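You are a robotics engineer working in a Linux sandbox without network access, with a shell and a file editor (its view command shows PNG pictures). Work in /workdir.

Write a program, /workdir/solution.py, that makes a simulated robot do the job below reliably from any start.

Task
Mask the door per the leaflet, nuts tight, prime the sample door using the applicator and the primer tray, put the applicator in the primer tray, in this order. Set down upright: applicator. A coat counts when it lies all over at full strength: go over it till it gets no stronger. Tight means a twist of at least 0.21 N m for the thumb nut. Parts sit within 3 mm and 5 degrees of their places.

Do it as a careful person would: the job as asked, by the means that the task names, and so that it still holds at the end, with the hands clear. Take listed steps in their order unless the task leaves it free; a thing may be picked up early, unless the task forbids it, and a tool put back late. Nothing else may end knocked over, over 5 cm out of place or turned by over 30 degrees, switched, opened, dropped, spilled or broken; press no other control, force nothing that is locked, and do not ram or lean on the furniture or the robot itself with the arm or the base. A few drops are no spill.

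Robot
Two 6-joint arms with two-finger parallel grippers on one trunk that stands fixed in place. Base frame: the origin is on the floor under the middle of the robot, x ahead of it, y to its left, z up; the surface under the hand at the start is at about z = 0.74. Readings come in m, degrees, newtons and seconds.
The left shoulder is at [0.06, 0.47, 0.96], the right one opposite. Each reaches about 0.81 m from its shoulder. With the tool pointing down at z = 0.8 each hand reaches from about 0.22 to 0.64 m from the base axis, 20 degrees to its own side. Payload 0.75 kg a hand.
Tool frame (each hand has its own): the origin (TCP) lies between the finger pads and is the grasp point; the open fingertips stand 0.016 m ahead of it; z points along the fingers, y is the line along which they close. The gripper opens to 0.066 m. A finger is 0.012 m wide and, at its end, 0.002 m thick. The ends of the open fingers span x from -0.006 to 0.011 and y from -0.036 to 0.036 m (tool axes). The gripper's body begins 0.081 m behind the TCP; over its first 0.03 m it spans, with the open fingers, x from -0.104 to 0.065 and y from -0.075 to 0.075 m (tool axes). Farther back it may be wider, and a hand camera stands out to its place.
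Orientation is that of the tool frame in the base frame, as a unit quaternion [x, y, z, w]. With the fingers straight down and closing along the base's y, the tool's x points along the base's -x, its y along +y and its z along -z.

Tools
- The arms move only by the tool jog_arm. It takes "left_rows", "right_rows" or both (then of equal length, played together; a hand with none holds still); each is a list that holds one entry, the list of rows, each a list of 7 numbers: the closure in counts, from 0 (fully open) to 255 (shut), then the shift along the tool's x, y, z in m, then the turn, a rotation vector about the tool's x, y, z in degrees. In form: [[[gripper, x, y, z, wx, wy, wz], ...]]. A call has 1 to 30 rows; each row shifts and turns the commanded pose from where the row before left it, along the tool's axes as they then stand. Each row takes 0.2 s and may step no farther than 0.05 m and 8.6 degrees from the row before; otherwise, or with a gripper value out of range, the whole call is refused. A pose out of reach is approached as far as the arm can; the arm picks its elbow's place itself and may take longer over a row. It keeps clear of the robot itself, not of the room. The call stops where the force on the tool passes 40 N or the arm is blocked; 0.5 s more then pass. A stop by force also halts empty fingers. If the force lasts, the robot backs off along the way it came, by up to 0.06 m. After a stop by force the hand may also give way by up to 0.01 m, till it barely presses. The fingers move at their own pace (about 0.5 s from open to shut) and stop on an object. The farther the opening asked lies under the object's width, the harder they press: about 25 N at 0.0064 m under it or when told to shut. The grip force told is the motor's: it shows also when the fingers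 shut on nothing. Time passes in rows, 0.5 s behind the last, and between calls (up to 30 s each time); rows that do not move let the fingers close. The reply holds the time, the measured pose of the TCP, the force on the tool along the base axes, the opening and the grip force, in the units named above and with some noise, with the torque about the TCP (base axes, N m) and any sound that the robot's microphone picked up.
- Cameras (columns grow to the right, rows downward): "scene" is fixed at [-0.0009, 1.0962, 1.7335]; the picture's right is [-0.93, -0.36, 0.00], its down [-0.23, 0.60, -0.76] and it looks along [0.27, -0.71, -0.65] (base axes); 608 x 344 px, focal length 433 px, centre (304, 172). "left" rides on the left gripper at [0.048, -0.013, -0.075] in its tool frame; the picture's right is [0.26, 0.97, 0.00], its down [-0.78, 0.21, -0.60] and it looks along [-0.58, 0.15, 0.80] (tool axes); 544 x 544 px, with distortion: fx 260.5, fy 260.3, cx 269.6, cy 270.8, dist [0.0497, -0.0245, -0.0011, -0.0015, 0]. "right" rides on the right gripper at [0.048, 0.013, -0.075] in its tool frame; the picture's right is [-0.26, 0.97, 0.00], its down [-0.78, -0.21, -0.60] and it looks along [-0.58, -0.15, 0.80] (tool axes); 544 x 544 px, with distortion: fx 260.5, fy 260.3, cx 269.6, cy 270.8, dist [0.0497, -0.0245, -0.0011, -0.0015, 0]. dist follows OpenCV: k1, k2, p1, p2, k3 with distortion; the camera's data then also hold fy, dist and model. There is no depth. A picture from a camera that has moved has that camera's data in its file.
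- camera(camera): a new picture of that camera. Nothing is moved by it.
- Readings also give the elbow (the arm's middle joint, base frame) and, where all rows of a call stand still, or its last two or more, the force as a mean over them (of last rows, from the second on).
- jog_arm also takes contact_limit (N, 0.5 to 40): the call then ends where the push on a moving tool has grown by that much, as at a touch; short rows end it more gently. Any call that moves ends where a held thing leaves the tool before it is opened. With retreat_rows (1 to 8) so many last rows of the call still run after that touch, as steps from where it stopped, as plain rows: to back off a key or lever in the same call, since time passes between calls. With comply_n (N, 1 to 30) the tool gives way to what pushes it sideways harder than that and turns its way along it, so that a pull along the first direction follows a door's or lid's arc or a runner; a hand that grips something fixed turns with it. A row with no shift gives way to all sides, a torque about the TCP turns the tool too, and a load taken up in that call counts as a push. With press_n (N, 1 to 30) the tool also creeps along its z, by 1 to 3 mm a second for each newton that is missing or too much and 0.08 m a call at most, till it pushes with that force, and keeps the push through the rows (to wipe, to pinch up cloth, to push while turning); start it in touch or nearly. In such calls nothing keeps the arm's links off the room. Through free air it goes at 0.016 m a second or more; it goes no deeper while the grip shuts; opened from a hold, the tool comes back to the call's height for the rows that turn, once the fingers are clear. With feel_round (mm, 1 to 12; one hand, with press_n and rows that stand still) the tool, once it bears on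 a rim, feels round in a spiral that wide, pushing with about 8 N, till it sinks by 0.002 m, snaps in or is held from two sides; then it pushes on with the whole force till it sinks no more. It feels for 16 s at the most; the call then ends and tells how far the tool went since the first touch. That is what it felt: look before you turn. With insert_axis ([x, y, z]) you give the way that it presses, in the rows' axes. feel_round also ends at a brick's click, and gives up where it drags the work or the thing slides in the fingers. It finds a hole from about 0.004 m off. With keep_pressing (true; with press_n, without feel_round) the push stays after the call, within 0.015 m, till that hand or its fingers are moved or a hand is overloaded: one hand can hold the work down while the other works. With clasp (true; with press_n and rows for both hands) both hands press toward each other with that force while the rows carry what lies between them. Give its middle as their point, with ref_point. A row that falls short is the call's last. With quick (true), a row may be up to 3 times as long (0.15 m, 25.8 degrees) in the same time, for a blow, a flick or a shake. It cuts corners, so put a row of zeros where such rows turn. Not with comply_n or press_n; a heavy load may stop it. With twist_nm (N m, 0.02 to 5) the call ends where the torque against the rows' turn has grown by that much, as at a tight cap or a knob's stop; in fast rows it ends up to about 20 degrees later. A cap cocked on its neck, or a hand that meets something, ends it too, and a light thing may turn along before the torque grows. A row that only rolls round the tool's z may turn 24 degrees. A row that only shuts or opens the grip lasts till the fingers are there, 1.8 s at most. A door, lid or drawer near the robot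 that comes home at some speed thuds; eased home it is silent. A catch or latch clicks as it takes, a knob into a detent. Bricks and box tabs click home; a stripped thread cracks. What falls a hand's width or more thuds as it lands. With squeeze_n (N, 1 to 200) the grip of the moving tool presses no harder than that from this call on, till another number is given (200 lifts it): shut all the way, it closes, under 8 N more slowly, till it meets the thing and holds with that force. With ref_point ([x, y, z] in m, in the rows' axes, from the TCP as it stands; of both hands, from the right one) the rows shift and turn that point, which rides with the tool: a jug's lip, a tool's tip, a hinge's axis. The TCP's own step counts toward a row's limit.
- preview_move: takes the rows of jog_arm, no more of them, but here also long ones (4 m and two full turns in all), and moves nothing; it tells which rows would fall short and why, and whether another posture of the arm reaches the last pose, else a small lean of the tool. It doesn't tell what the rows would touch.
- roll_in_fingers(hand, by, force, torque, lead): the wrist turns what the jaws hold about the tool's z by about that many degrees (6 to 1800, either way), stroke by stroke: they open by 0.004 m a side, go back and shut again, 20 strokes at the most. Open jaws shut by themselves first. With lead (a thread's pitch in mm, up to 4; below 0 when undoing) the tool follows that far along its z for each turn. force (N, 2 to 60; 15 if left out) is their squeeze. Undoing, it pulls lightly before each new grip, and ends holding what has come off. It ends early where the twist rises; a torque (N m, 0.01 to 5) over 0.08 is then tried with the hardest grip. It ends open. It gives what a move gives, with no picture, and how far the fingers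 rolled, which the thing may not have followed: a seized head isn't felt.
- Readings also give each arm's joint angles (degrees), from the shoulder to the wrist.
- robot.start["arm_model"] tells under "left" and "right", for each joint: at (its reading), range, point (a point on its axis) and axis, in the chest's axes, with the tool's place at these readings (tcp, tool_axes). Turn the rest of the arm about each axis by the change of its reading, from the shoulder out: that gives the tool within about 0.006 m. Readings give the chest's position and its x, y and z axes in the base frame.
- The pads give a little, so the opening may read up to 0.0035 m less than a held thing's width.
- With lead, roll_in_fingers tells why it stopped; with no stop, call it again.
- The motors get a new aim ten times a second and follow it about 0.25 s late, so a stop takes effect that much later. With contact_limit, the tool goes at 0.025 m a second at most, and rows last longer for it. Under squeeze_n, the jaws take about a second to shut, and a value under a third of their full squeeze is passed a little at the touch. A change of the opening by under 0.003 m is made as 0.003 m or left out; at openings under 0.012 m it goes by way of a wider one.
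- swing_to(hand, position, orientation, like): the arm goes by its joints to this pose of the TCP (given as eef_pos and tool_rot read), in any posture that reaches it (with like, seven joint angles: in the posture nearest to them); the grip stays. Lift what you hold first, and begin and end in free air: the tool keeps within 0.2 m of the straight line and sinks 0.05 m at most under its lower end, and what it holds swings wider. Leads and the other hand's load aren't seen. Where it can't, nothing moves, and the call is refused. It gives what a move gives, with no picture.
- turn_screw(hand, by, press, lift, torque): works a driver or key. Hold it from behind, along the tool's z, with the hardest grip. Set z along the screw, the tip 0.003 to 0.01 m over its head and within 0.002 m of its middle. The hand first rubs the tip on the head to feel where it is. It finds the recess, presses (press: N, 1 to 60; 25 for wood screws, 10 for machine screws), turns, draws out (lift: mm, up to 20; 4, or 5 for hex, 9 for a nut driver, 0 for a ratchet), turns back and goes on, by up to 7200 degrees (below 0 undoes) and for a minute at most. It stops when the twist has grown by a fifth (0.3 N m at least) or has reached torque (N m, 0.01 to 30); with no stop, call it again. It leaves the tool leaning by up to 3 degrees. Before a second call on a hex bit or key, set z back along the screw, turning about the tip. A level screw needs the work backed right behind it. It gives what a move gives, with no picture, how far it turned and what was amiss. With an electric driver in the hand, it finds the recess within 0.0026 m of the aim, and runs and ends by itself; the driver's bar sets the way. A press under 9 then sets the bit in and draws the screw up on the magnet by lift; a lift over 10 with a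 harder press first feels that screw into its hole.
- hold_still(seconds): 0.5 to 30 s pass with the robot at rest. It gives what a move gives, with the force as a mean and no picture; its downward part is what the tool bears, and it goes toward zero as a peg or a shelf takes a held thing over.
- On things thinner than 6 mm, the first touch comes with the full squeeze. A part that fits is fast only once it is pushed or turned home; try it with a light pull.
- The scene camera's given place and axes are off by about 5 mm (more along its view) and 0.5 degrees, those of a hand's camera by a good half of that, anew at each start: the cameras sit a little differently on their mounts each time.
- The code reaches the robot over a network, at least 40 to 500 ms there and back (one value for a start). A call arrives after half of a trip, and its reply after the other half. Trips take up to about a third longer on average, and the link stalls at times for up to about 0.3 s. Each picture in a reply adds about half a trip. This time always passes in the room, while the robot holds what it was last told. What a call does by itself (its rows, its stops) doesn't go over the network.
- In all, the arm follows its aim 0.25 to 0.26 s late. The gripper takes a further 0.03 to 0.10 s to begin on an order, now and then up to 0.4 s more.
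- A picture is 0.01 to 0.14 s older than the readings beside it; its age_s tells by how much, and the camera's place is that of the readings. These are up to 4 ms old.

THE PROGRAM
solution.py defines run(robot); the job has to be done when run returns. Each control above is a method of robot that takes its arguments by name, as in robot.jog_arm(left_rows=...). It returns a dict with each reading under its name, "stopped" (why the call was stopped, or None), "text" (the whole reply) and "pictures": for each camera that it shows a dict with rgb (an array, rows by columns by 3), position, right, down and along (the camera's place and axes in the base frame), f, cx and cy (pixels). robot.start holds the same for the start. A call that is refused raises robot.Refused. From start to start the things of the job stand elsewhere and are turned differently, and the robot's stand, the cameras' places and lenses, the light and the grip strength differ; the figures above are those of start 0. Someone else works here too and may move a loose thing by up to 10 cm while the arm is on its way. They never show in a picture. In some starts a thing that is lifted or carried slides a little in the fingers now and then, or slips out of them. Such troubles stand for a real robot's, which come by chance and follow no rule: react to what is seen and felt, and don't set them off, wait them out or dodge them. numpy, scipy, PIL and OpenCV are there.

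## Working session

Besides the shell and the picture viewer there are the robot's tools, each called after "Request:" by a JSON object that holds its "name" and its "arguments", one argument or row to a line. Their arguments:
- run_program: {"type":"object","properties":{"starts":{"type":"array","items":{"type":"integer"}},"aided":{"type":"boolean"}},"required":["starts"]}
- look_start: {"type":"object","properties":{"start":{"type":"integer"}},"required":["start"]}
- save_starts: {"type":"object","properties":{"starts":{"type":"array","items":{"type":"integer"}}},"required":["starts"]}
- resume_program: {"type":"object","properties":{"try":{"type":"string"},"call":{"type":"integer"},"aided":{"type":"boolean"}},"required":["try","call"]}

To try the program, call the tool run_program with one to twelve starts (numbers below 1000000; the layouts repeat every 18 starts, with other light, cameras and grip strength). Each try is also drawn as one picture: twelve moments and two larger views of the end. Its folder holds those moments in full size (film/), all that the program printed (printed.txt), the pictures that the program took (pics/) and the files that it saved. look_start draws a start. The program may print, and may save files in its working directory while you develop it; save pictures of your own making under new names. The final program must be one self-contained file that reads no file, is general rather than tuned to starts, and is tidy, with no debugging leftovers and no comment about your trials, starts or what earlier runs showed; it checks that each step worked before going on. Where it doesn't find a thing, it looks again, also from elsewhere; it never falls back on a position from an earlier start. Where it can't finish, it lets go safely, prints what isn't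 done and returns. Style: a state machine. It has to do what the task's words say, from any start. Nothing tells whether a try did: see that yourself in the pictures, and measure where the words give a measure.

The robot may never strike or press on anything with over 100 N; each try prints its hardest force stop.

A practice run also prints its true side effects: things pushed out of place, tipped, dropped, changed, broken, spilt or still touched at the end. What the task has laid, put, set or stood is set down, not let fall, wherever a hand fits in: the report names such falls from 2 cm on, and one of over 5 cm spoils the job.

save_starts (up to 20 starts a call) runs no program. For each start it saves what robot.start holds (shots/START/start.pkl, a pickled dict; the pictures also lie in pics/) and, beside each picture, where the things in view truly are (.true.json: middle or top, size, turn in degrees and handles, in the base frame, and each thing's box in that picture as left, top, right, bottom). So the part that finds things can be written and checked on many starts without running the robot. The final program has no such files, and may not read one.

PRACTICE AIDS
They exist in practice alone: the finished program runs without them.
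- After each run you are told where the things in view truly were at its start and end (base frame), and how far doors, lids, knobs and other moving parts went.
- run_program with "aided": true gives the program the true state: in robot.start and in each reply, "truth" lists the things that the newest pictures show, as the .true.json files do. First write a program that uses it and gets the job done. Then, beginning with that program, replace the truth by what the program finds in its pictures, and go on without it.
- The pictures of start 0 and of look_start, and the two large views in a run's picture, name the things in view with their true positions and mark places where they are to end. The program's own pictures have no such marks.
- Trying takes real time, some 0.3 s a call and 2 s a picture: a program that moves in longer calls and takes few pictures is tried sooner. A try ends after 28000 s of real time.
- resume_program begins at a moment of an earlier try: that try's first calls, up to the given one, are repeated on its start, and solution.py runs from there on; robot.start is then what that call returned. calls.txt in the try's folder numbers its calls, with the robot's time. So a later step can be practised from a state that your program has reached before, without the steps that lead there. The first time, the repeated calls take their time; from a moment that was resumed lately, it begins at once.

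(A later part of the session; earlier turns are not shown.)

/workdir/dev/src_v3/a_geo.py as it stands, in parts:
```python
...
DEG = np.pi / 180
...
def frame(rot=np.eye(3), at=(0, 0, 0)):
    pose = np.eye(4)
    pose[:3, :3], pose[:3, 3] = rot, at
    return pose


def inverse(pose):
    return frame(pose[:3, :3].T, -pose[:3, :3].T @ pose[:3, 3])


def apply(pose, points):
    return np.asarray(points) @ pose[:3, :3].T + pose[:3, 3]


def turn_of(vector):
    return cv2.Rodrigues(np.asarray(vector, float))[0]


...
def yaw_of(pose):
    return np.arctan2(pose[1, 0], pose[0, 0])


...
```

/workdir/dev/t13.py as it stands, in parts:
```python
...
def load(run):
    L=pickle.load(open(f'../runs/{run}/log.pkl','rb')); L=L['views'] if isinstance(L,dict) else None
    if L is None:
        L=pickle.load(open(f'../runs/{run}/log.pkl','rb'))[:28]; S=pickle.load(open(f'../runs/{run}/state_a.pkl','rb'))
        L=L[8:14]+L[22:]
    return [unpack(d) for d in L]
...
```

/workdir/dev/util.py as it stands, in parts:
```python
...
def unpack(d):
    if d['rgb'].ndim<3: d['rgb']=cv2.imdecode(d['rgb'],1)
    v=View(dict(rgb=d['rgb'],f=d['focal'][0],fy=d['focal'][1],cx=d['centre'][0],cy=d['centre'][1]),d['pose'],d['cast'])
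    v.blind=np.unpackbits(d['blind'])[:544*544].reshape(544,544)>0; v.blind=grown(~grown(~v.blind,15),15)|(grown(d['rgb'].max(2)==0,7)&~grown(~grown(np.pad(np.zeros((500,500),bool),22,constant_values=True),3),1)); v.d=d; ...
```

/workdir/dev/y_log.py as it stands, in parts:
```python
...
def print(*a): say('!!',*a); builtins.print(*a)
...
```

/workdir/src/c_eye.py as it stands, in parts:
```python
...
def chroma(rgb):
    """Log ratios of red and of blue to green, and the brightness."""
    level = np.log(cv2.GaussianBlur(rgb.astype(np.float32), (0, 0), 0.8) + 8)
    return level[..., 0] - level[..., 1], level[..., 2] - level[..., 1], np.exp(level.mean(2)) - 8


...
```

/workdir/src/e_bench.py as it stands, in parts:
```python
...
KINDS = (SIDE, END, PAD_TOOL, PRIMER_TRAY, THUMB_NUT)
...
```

View /workdir/view/a.png

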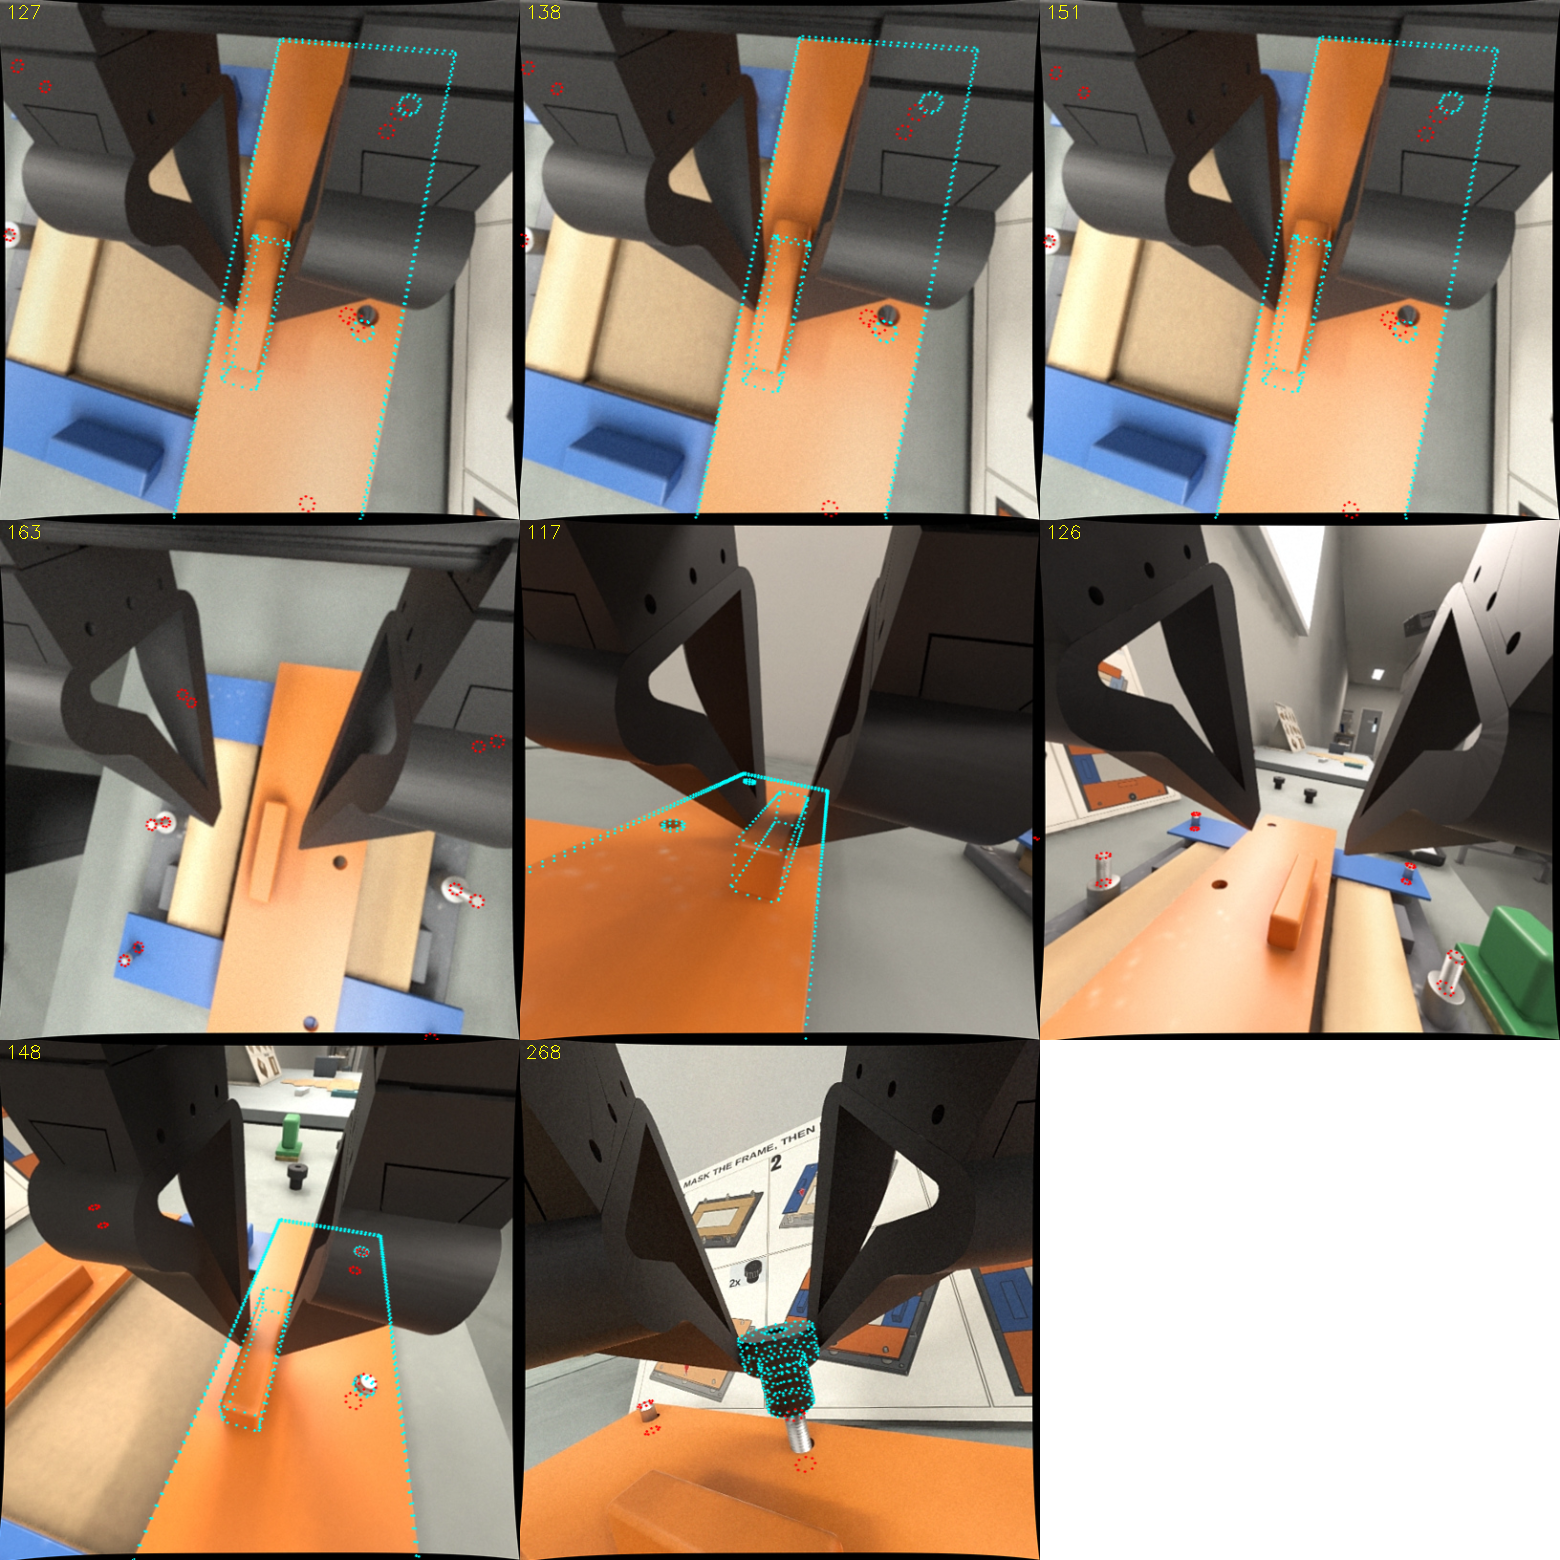

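```bash
cd /workdir/dev; cat > t32.py <<'E'
from util import *
from e_bench import *
np.set_printoptions(precision=1)
K={k.name:k for k in KINDS}
run,n=sys.argv[1],int(sys.argv[2])
L=pickle.load(open(f'../runs/{run}/log.pkl','rb')); R=pickle.load(open(f'../runs/{run}/rep.pkl','rb'))
d=[x for x in L if x['n']<n][-1]; r=[x for x in R if x['n']==n][0]; a=d['arm']
print(d['n'],d['load'])
T=d['tool'].copy(); P=K[d['load']].shape.points
for k,row in enumerate(r['kw'][a+'_rows'][0]):
    T=T@frame(turn_of(np.array(row[4:])*DEG),row[1:4]); o=T@inverse(d['hold']); p=apply(o,P)
    print(k+1,T[:3,3]*1000,'obj',o[:3,3]*1000,'tilt %.1f yaw %.0f'%(np.arccos(o[2,2])/DEG,yaw_of(o)/DEG),'low',p[p[:,2].argmin()]*1000)
for x in R:
    if n-2<=x['n']<=n+1: print(x['n'],x[a+'_joint angles'],x[a+'_eef_pos'],x[a+'_contact_force'],x[a+'_ft_torque'],x['stopped'],x[a+'_elbow'])
E
python3 t32.py 026_start34 161; cat > t33.py <<'E'
from util import *
L=pickle.load(open('../runs/026_start49/log.pkl','rb')); d=[x for x in L if x['n']==163][0]; v=unpack(d)
cam=inverse(d['tool'])@v.pose; print(cam,v.focal,v.centre)
for x,y in ((130,14),(260,27),(390,38)):
    px=543-np.array([x,y])*544/520; ray=cam[:3,:3]@np.r_[(px-v.centre)/v.focal,1]; print(np.arctan2(ray[2],-ray[0])/DEG)
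for run,n,pts in (('026_start49',163,[(290,400),(300,330),(260,480),(310,200),(400,380),(200,350)]),('026_start36',126,[(150,420),(230,350),(250,480),(340,420),(80,420)])):
    L=pickle.load(open(f'../runs/{run}/log.pkl','rb')); d=[x for x in L if x['n']==n][0]; v=unpack(d); r,b,l=chroma(v.rgb)
    for p in pts:
        x,y=(543-np.array(p)*544/520).astype(int); print(p,v.rgb[y,x],np.array([r[y,x]-d['cast'][0],b[y,x]-d['cast'][1],l[y,x]]),[k for k in v.masks if v.masks[k][y,x]])
for f in sorted(glob.glob('../runs/026*/log.pkl')):
    L=pickle.load(open(f,'rb'))
    if L: print(f,L[0]['focal'],L[0]['centre'],(inverse(L[0]['tool'])@L[0]['pose'])[:3,2])
E
python3 t33.py
```

```text
160 side shield
1 [-67.2 502.4  70.7] obj [-86.1 513.9  44.2] tilt 0.8 yaw 44 low [-154.7  404.9   46.8]
2 [-68.2 502.7  86.7] obj [-87.1 514.2  60.1] tilt 0.9 yaw 44 low [-155.6  405.1   62.7]
3 [-69.  502.8  94.7] obj [-88.  514.3  68.2] tilt 0.9 yaw 44 low [-147.8  402.8   70.7]
4 [-70.5 499.8  87.1] obj [-90.2 511.2  61. ] tilt 1.4 yaw 44 low [ 25.4 569.3  63.6]
5 [-64.3 496.   86.9] obj [-83.9 507.2  60.6] tilt 1.0 yaw 45 low [-142.   394.8   64.1]
6 [-57.4 490.1  87.1] obj [-77.1 501.3  60.9] tilt 1.5 yaw 46 low [-133.4  387.9   63.1]
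7 [-48.2 481.5  87.3] obj [-68.1 492.5  61.2] tilt 2.1 yaw 47 low [-121.7  377.9   61.8]
8 [-37.1 469.9  87.7] obj [-57.1 480.7  61.6] tilt 2.9 yaw 49 low [-107.5  364.6   60.2]
9 [-24.6 454.9  88.1] obj [-44.7 465.5  62. ] tilt 3.8 yaw 51 low [-91.1 347.8  58.5]
10 [-11.3 436.4  88.6] obj [-31.5 446.5  62.5] tilt 4.7 yaw 53 low [-82.1 328.2  56.7]
11 [  1.9 414.1  89.3] obj [-18.4 423.7  63. ] tilt 5.6 yaw 55 low [-63.7 303.4  55.1]
12 [ 14.3 388.1  90. ] obj [ -6.2 397.   63.6] tilt 6.4 yaw 58 low [-45.6 274.8  53.8]
13 [ 24.9 358.7  90.8] obj [  4.4 366.8  64.2] tilt 7.0 yaw 61 low [-28.7 242.8  53. ]
14 [ 33.1 326.3  91.7] obj [ 12.6 333.4  64.8] tilt 7.4 yaw 64 low [-13.8 207.9  52.8]
15 [ 38.2 291.7  92.7] obj [ 17.7 297.6  65.4] tilt 7.6 yaw 67 low [-61.5 195.8  53.2]
16 [ 39.9 255.6  93.6] obj [ 19.4 260.3  66.1] tilt 7.6 yaw 70 low [-54.2 154.4  53.7]
17 [ 38.  219.2  94.6] obj [ 17.6 222.5  66.9] tilt 7.3 yaw 74 low [-50.3 112.8  54.9]
18 [ 32.6 183.4  95.6] obj [ 12.3 185.4  67.7] tilt 6.9 yaw 76 low [-50.   72.3  56.7]
19 [ 24.4 149.3  96.5] obj [  4.  149.9  68.6] tilt 6.2 yaw 79 low [-52.8  33.8  59.2]
20 [ 13.9 117.7  97.4] obj [ -6.5 117.   69.4] tilt 5.5 yaw 82 low [-58.3  -1.6  62. ]
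21 [ 2.  89.4 98.2] obj [-18.4  87.4  70.3] tilt 4.7 yaw 84 low [-65.6 -33.2  64.9]
22 [-10.3  64.9  98.9] obj [-30.7  61.8  71.1] tilt 3.9 yaw 86 low [-73.8 -60.4  67.7]
23 [-22.1  44.6  99.5] obj [-42.5  40.6  71.9] tilt 3.1 yaw 87 low [-82.1 -82.8  70.3]
24 [-32.2  28.8 100. ] obj [-52.7  23.9  72.5] tilt 2.5 yaw 89 low [ -89.6 -100.3   72.5]
25 [-40.1  17.4 100.3] obj [-60.6  12.   73. ] tilt 2.1 yaw 90 low [-100.1 -105.2   74.2]
26 [-45.1  10.6 100.5] obj [-65.6   4.9  73.3] tilt 1.8 yaw 90 low [-103.9 -112.7   75.1]
27 [-46.8   8.3 100.6] obj [-67.3   2.5  73.4] tilt 1.7 yaw 90 low [-105.3 -115.2   75.5]
159 [-15.4, 16.3, 0.0, 127.1, 5.9, 51.5, 22.6] [0.3244, 0.5259, 0.7977] [-0.8, 0.4, -1.5] [-0.03, 0.08, -0.1] None [0.1958, 0.5068, 1.231]
161 [27.0, 27.8, 0.0, 98.6, 5.0, 54.3, 99.4] [0.4389, 0.2611, 0.8207] [11.5, -2.7, -2.5] [0.09, -0.08, -0.1] stopped in row 20 (left hand): the force on the tool passed its limit at 40 N (the readings are from after the stop); the commanded pose is now the measured one [0.2321, 0.3832, 1.198]
162 [26.7, 24.8, 0.0, 97.5, 4.7, 58.5, 100.5] [0.439, 0.2642, 0.8481] [-9.3, 5.2, -3.5] [-0.11, -0.35, 0.0] None [0.221, 0.389, 1.2071]
[[ 0.255 -0.774 -0.579  0.049]
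 [ 0.967  0.204  0.152 -0.014]
 [ 0.    -0.599  0.801 -0.08 ]
 [ 0.     0.     0.     1.   ]] [260.5 260.3] [269.6 270.8]
9.758380834846953
10.40434443281949
10.72514895377044
(290, 400) [255 202 151] [  0.238  -0.226 197.703] ['wood']
(300, 330) [244 163 106] [  0.406  -0.353 156.34 ] ['orange']
(260, 480) [255 203 153] [  0.225  -0.22  199.468] ['wood']
(310, 200) [253 161  82] [  0.45   -0.58  150.834] ['orange']
(400, 380) [243 206 154] [  0.176  -0.225 196.646] ['wood', 'pale']
(200, 350) [255 248 199] [  0.041  -0.149 232.787] ['wood', 'pale']
(150, 420) [254 215 176] [  0.142  -0.131 212.405] ['wood', 'pale']
(230, 350) [253 220 187] [  0.116  -0.091 218.854] ['pale']
(250, 480) [254 179 127] [  0.317  -0.251 180.708] ['wood', 'orange']
(340, 420) [252 236 194] [  0.046  -0.118 226.262] ['wood', 'pale']
(80, 420) [239 197 152] [  0.168  -0.185 192.137] ['wood', 'pale']
../runs/026_start20/log.pkl [260.5 260.3] [269.6 270.8] [-0.559  0.211  0.802]
../runs/026_start23/log.pkl [260.5 260.3] [269.6 270.8] [-0.545  0.141  0.826]
../runs/026_start29/log.pkl [260.5 260.3] [269.6 270.8] [-0.567  0.166  0.807]
../runs/026_start30/log.pkl [260.5 260.3] [269.6 270.8] [-0.558  0.127  0.82 ]
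../runs/026_start34/log.pkl [260.5 260.3] [269.6 270.8] [-0.585  0.133  0.8  ]
../runs/026_start36/log.pkl [260.5 260.3] [269.6 270.8] [-0.581  0.167  0.797]
../runs/026_start37/log.pkl [260.5 260.3] [269.6 270.8] [-0.606  0.137  0.783]
../runs/026_start42/log.pkl [260.5 260.3] [269.6 270.8] [-0.593  0.161  0.789]
../runs/026_start44/log.pkl [260.5 260.3] [269.6 270.8] [-0.549  0.191  0.814]
../runs/026_start49/log.pkl [260.5 260.3] [269.6 270.8] [-0.576  0.134  0.807]
```

```bash
cd /workdir; cat runs/02[456]*/out.txt | grep "  check" | grep -v GONE | sed 's/\[.*\]//' | awk '{k=$3" "$4; if($3=="applicator"){k=$3}; n=NF; print k, $(n-2), $(n-1), $n}' > /tmp/ck.txt; python3 - <<'E'
import numpy as np,collections
D=collections.defaultdict(list)
for l in open('/tmp/ck.txt'):
    p=l.split(); D[p[0]].append([float(x) for x in p[-3:]])
for k,v in D.items():
    v=np.array(v); print(k,len(v),'share',np.percentile(v[:,1],[0,3,10,25,50]).round(2),'fill',np.percentile(v[:,2],[0,3,10,25,50]).round(2))
E
grep -h "coat" -A4 runs/026*/out.txt | grep -v "^--" | tr -d '\n' | sed 's/coat/\n/g' | tr -s ' ' | cut -c1-140; grep -h "== END" runs/026*/out.txt; tail -3 runs/026_start37/out.txt
```

```text
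end 99 share [0.45 0.54 0.88 0.91 0.96] fill [0.84 0.88 0.99 1.   1.  ]
side 125 share [0.51 0.7  0.82 0.88 0.94] fill [0.66 0.84 0.98 1.   1.  ]
applicator 165 share [0.53 0.66 0.77 0.83 0.9 ] fill [0.81 0.88 0.91 0.95 0.99]
primer 103 share [0.4  0.43 0.49 0.51 0.55] fill [0.81 0.95 0.98 1.   1.  ]
thumb 126 share [0.69 0.76 0.86 0.91 0.96] fill [0.92 1.   1.   1.   1.  ]
 505 
 [[0.01 0. 0.01 0.02 0.03] [0. 0. 0. 0. 0.02] [0. 0. 0. 0. 0.02] [0.03 0.02 0.03 0.04 0.05]] 519 
 [[0.01 0. 0. 0.02 0.04] [0. 0. 0. 0. 0.01] [0. 0. 0. 0. 0.02] [0.03 0. 0.01 0.04 0.05]] 444 
 [[0. 0. 0. 0.04 0.07] [0. 0. 0. 0. 0. ] [0. 0. 0. 0. 0. ] [0. 0. 0. 0.01 0.08]] 458 
 [[0. 0. 0. 0. 0.02] [0. 0. 0. 0. 0. ] [0. 0. 0. 0. 0. ] [0. 0. 0. 0. 0. ]] 472 
 [[0. 0. 0. 0. 0.07] [0. 0. 0. 0. 0. ] [0. 0. 0. 0. 0. ] [0. 0. 0. 0. 0.05]] 481 
 [[0.02 0. 0. 0. 0.08] [0. 0. 0. 0. 0. ] [0. 0. 0. 0. 0. ] [0. 0. 0. 0. 0. ]] 495 
 [[0.08 0.05 0.06 0.08 0.09] [0. 0. 0. 0. 0. ] [0. 0. 0. 0. 0.01] [0.03 0. 0. 0.01 0.05]] 397 
 [[0. 0. 0. 0.06 0.08] [0. 0. 0. 0. 0. ] [0. 0. 0. 0. 0.02] [0. 0. 0. 0.03 0.09]] 411 
 [[0. 0. 0. 0.01 0.08] [0. 0. 0. 0. 0. ] [0. 0. 0. 0. 0. ] [0. 0. 0. 0. 0.07]] 425 
 [[0. 0. 0. 0.04 0.08] [0. 0. 0. 0. 0. ] [0. 0. 0. 0. 0.01] [0. 0. 0. 0.02 0.09]] 482 
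 [[0.09 0.08 0.08 0.08 0.1 ] [0.06 0.02 0. 0.01 0.06] [0.06 0.01 0. 0.02 0.07] [0.09 0.07 0.07 0.08 0.1 ]] 496 
 [[0.09 0.08 0.08 0.08 0.1 ] [0.04 0. 0. 0. 0.06] [0.04 0. 0. 0. 0.07] [0.08 0.07 0.07 0.07 0.1 ]] 524 
 [[0.06 0.07 0.08 0.07 0.1 ] [0.05 0.01 0. 0. 0.05] [0.07 0.04 0.03 0.04 0.07] [0.09 0.09 0.08 0.07 0.1 ]] 540 
 [[0.08 0.07 0.06 0.04 0.1 ] [0. 0. 0. 0. 0. ] [0.03 0. 0. 0. 0.03] [0.07 0.06 0.04 0.03 0.09]] 554 
 [[0.1 0.08 0.08 0.07 0.11] [0.05 0.03 0.01 0.02 0.05] [0.07 0.04 0.04 0.04 0.07] [0.09 0.08 0.08 0.08 0.1 ]] 538 
 [[0.06 0.02 0.02 0.02 0.1 ] [0. 0. 0. 0. 0. ] [0. 0. 0. 0. 0.02] [0.09 0.05 0.04 0.04 0.05]] 554 
 [[0.06 0.09 0.09 0.08 0.1 ] [0.01 0. 0. 0. 0.06] [0.07 0.02 0.02 0.03 0.08] [0.1 0.09 0.08 0.08 0.1 ]] 489 
 [[0.06 0.01 0.04 0.08 0.1 ] [0. 0. 0. 0. 0. ] [0. 0. 0. 0. 0. ] [0. 0. 0. 0. 0.01]] 503 
 [[0.07 0.01 0.04 0.07 0.09] [0. 0. 0. 0. 0. ] [0. 0. 0. 0. 0. ] [0. 0. 0. 0. 0. ]] 536 
 [[0.01 0. 0. 0. 0.07] [0. 0. 0. 0. 0. ] [0. 0. 0. 0. 0. ] [0. 0. 0. 0. 0. ]] 550 
 [[0.07 0.04 0.05 0.05 0.08] [0. 0. 0. 0. 0. ] [0. 0. 0. 0. 0. ] [0. 0. 0. 0. 0. ]]
 549 == END real 2252 cpu 162 sim 1560
 501 == END real 2241 cpu 156 sim 1566
 525 == END real 2254 cpu 142 sim 1652
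 455 == END real 2158 cpu 143 sim 1442
 508 == END real 2243 cpu 150 sim 1577
 566 == END real 2285 cpu 144 sim 1600
 566 == END real 2315 cpu 145 sim 1626
 532 == END real 2298 cpu 145 sim 1685
 580 == END real 2430 cpu 164 sim 1816
  65 == MOUNT real 189 cpu 38 sim 128
  65 take end shield left lean 0 head 0 at [103.96 187.03  -0.21] -1
  68   check end shield [-0.26  0.09 -0.21 -0.01  0.02  0.04] 156 1.00 1.00
```

```bash
free -m; cat /sys/fs/cgroup/memory.max /sys/fs/cgroup/memory.peak /sys/fs/cgroup/memory.events 2>/dev/null; nproc; df -h /workdir | tail -1; du -sh /workdir/runs; cd /workdir; cat runs/026_start35/out.txt runs/026_start51/out.txt | head; grep -h "==" runs/026_start*/out.txt | grep -E "SURVEY|MOUNT" | awk '$1<100' | head -40
```

```text
               total        used        free      shared  buff/cache   available
Mem:            3984         350        3256          13         610        3633
Swap:              0           0           0
2
/dev/vda        252G  5.0G   77G   7% /
3.5G	/workdir/runs
   0 == CALIBRATE real 0 cpu 1 sim 0
   0 == CALIBRATE real 0 cpu 1 sim 0
  64 == SURVEY real 140 cpu 23 sim 124
  64 == MOUNT real 193 cpu 37 sim 124
  71 == SURVEY real 1058 cpu 90 sim 157
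  92 == MOUNT real 1114 cpu 94 sim 205
  64 == SURVEY real 1028 cpu 80 sim 147
  64 == MOUNT real 1092 cpu 95 sim 147
  89 == MOUNT real 1154 cpu 98 sim 243
  64 == SURVEY real 151 cpu 23 sim 148
  64 == MOUNT real 198 cpu 37 sim 148
  86 == MOUNT real 1111 cpu 93 sim 232
  64 == SURVEY real 1032 cpu 77 sim 141
  64 == MOUNT real 1105 cpu 93 sim 141
  85 == MOUNT real 1162 cpu 96 sim 229
  63 == SURVEY real 1049 cpu 80 sim 161
  63 == MOUNT real 1101 cpu 96 sim 161
  84 == MOUNT real 1159 cpu 98 sim 248
  64 == SURVEY real 1053 cpu 78 sim 164
  64 == MOUNT real 1103 cpu 94 sim 164
  86 == MOUNT real 1163 cpu 96 sim 250
  65 == SURVEY real 139 cpu 24 sim 128
  65 == MOUNT real 189 cpu 38 sim 128
  63 == SURVEY real 148 cpu 23 sim 134
  63 == MOUNT real 199 cpu 37 sim 134
  85 == MOUNT real 1111 cpu 92 sim 212
  65 == SURVEY real 1033 cpu 77 sim 161
  65 == MOUNT real 1103 cpu 93 sim 161
  87 == MOUNT real 1164 cpu 96 sim 256
  64 == SURVEY real 1030 cpu 79 sim 154
  64 == MOUNT real 1102 cpu 96 sim 154
  86 == MOUNT real 1163 cpu 99 sim 248
```

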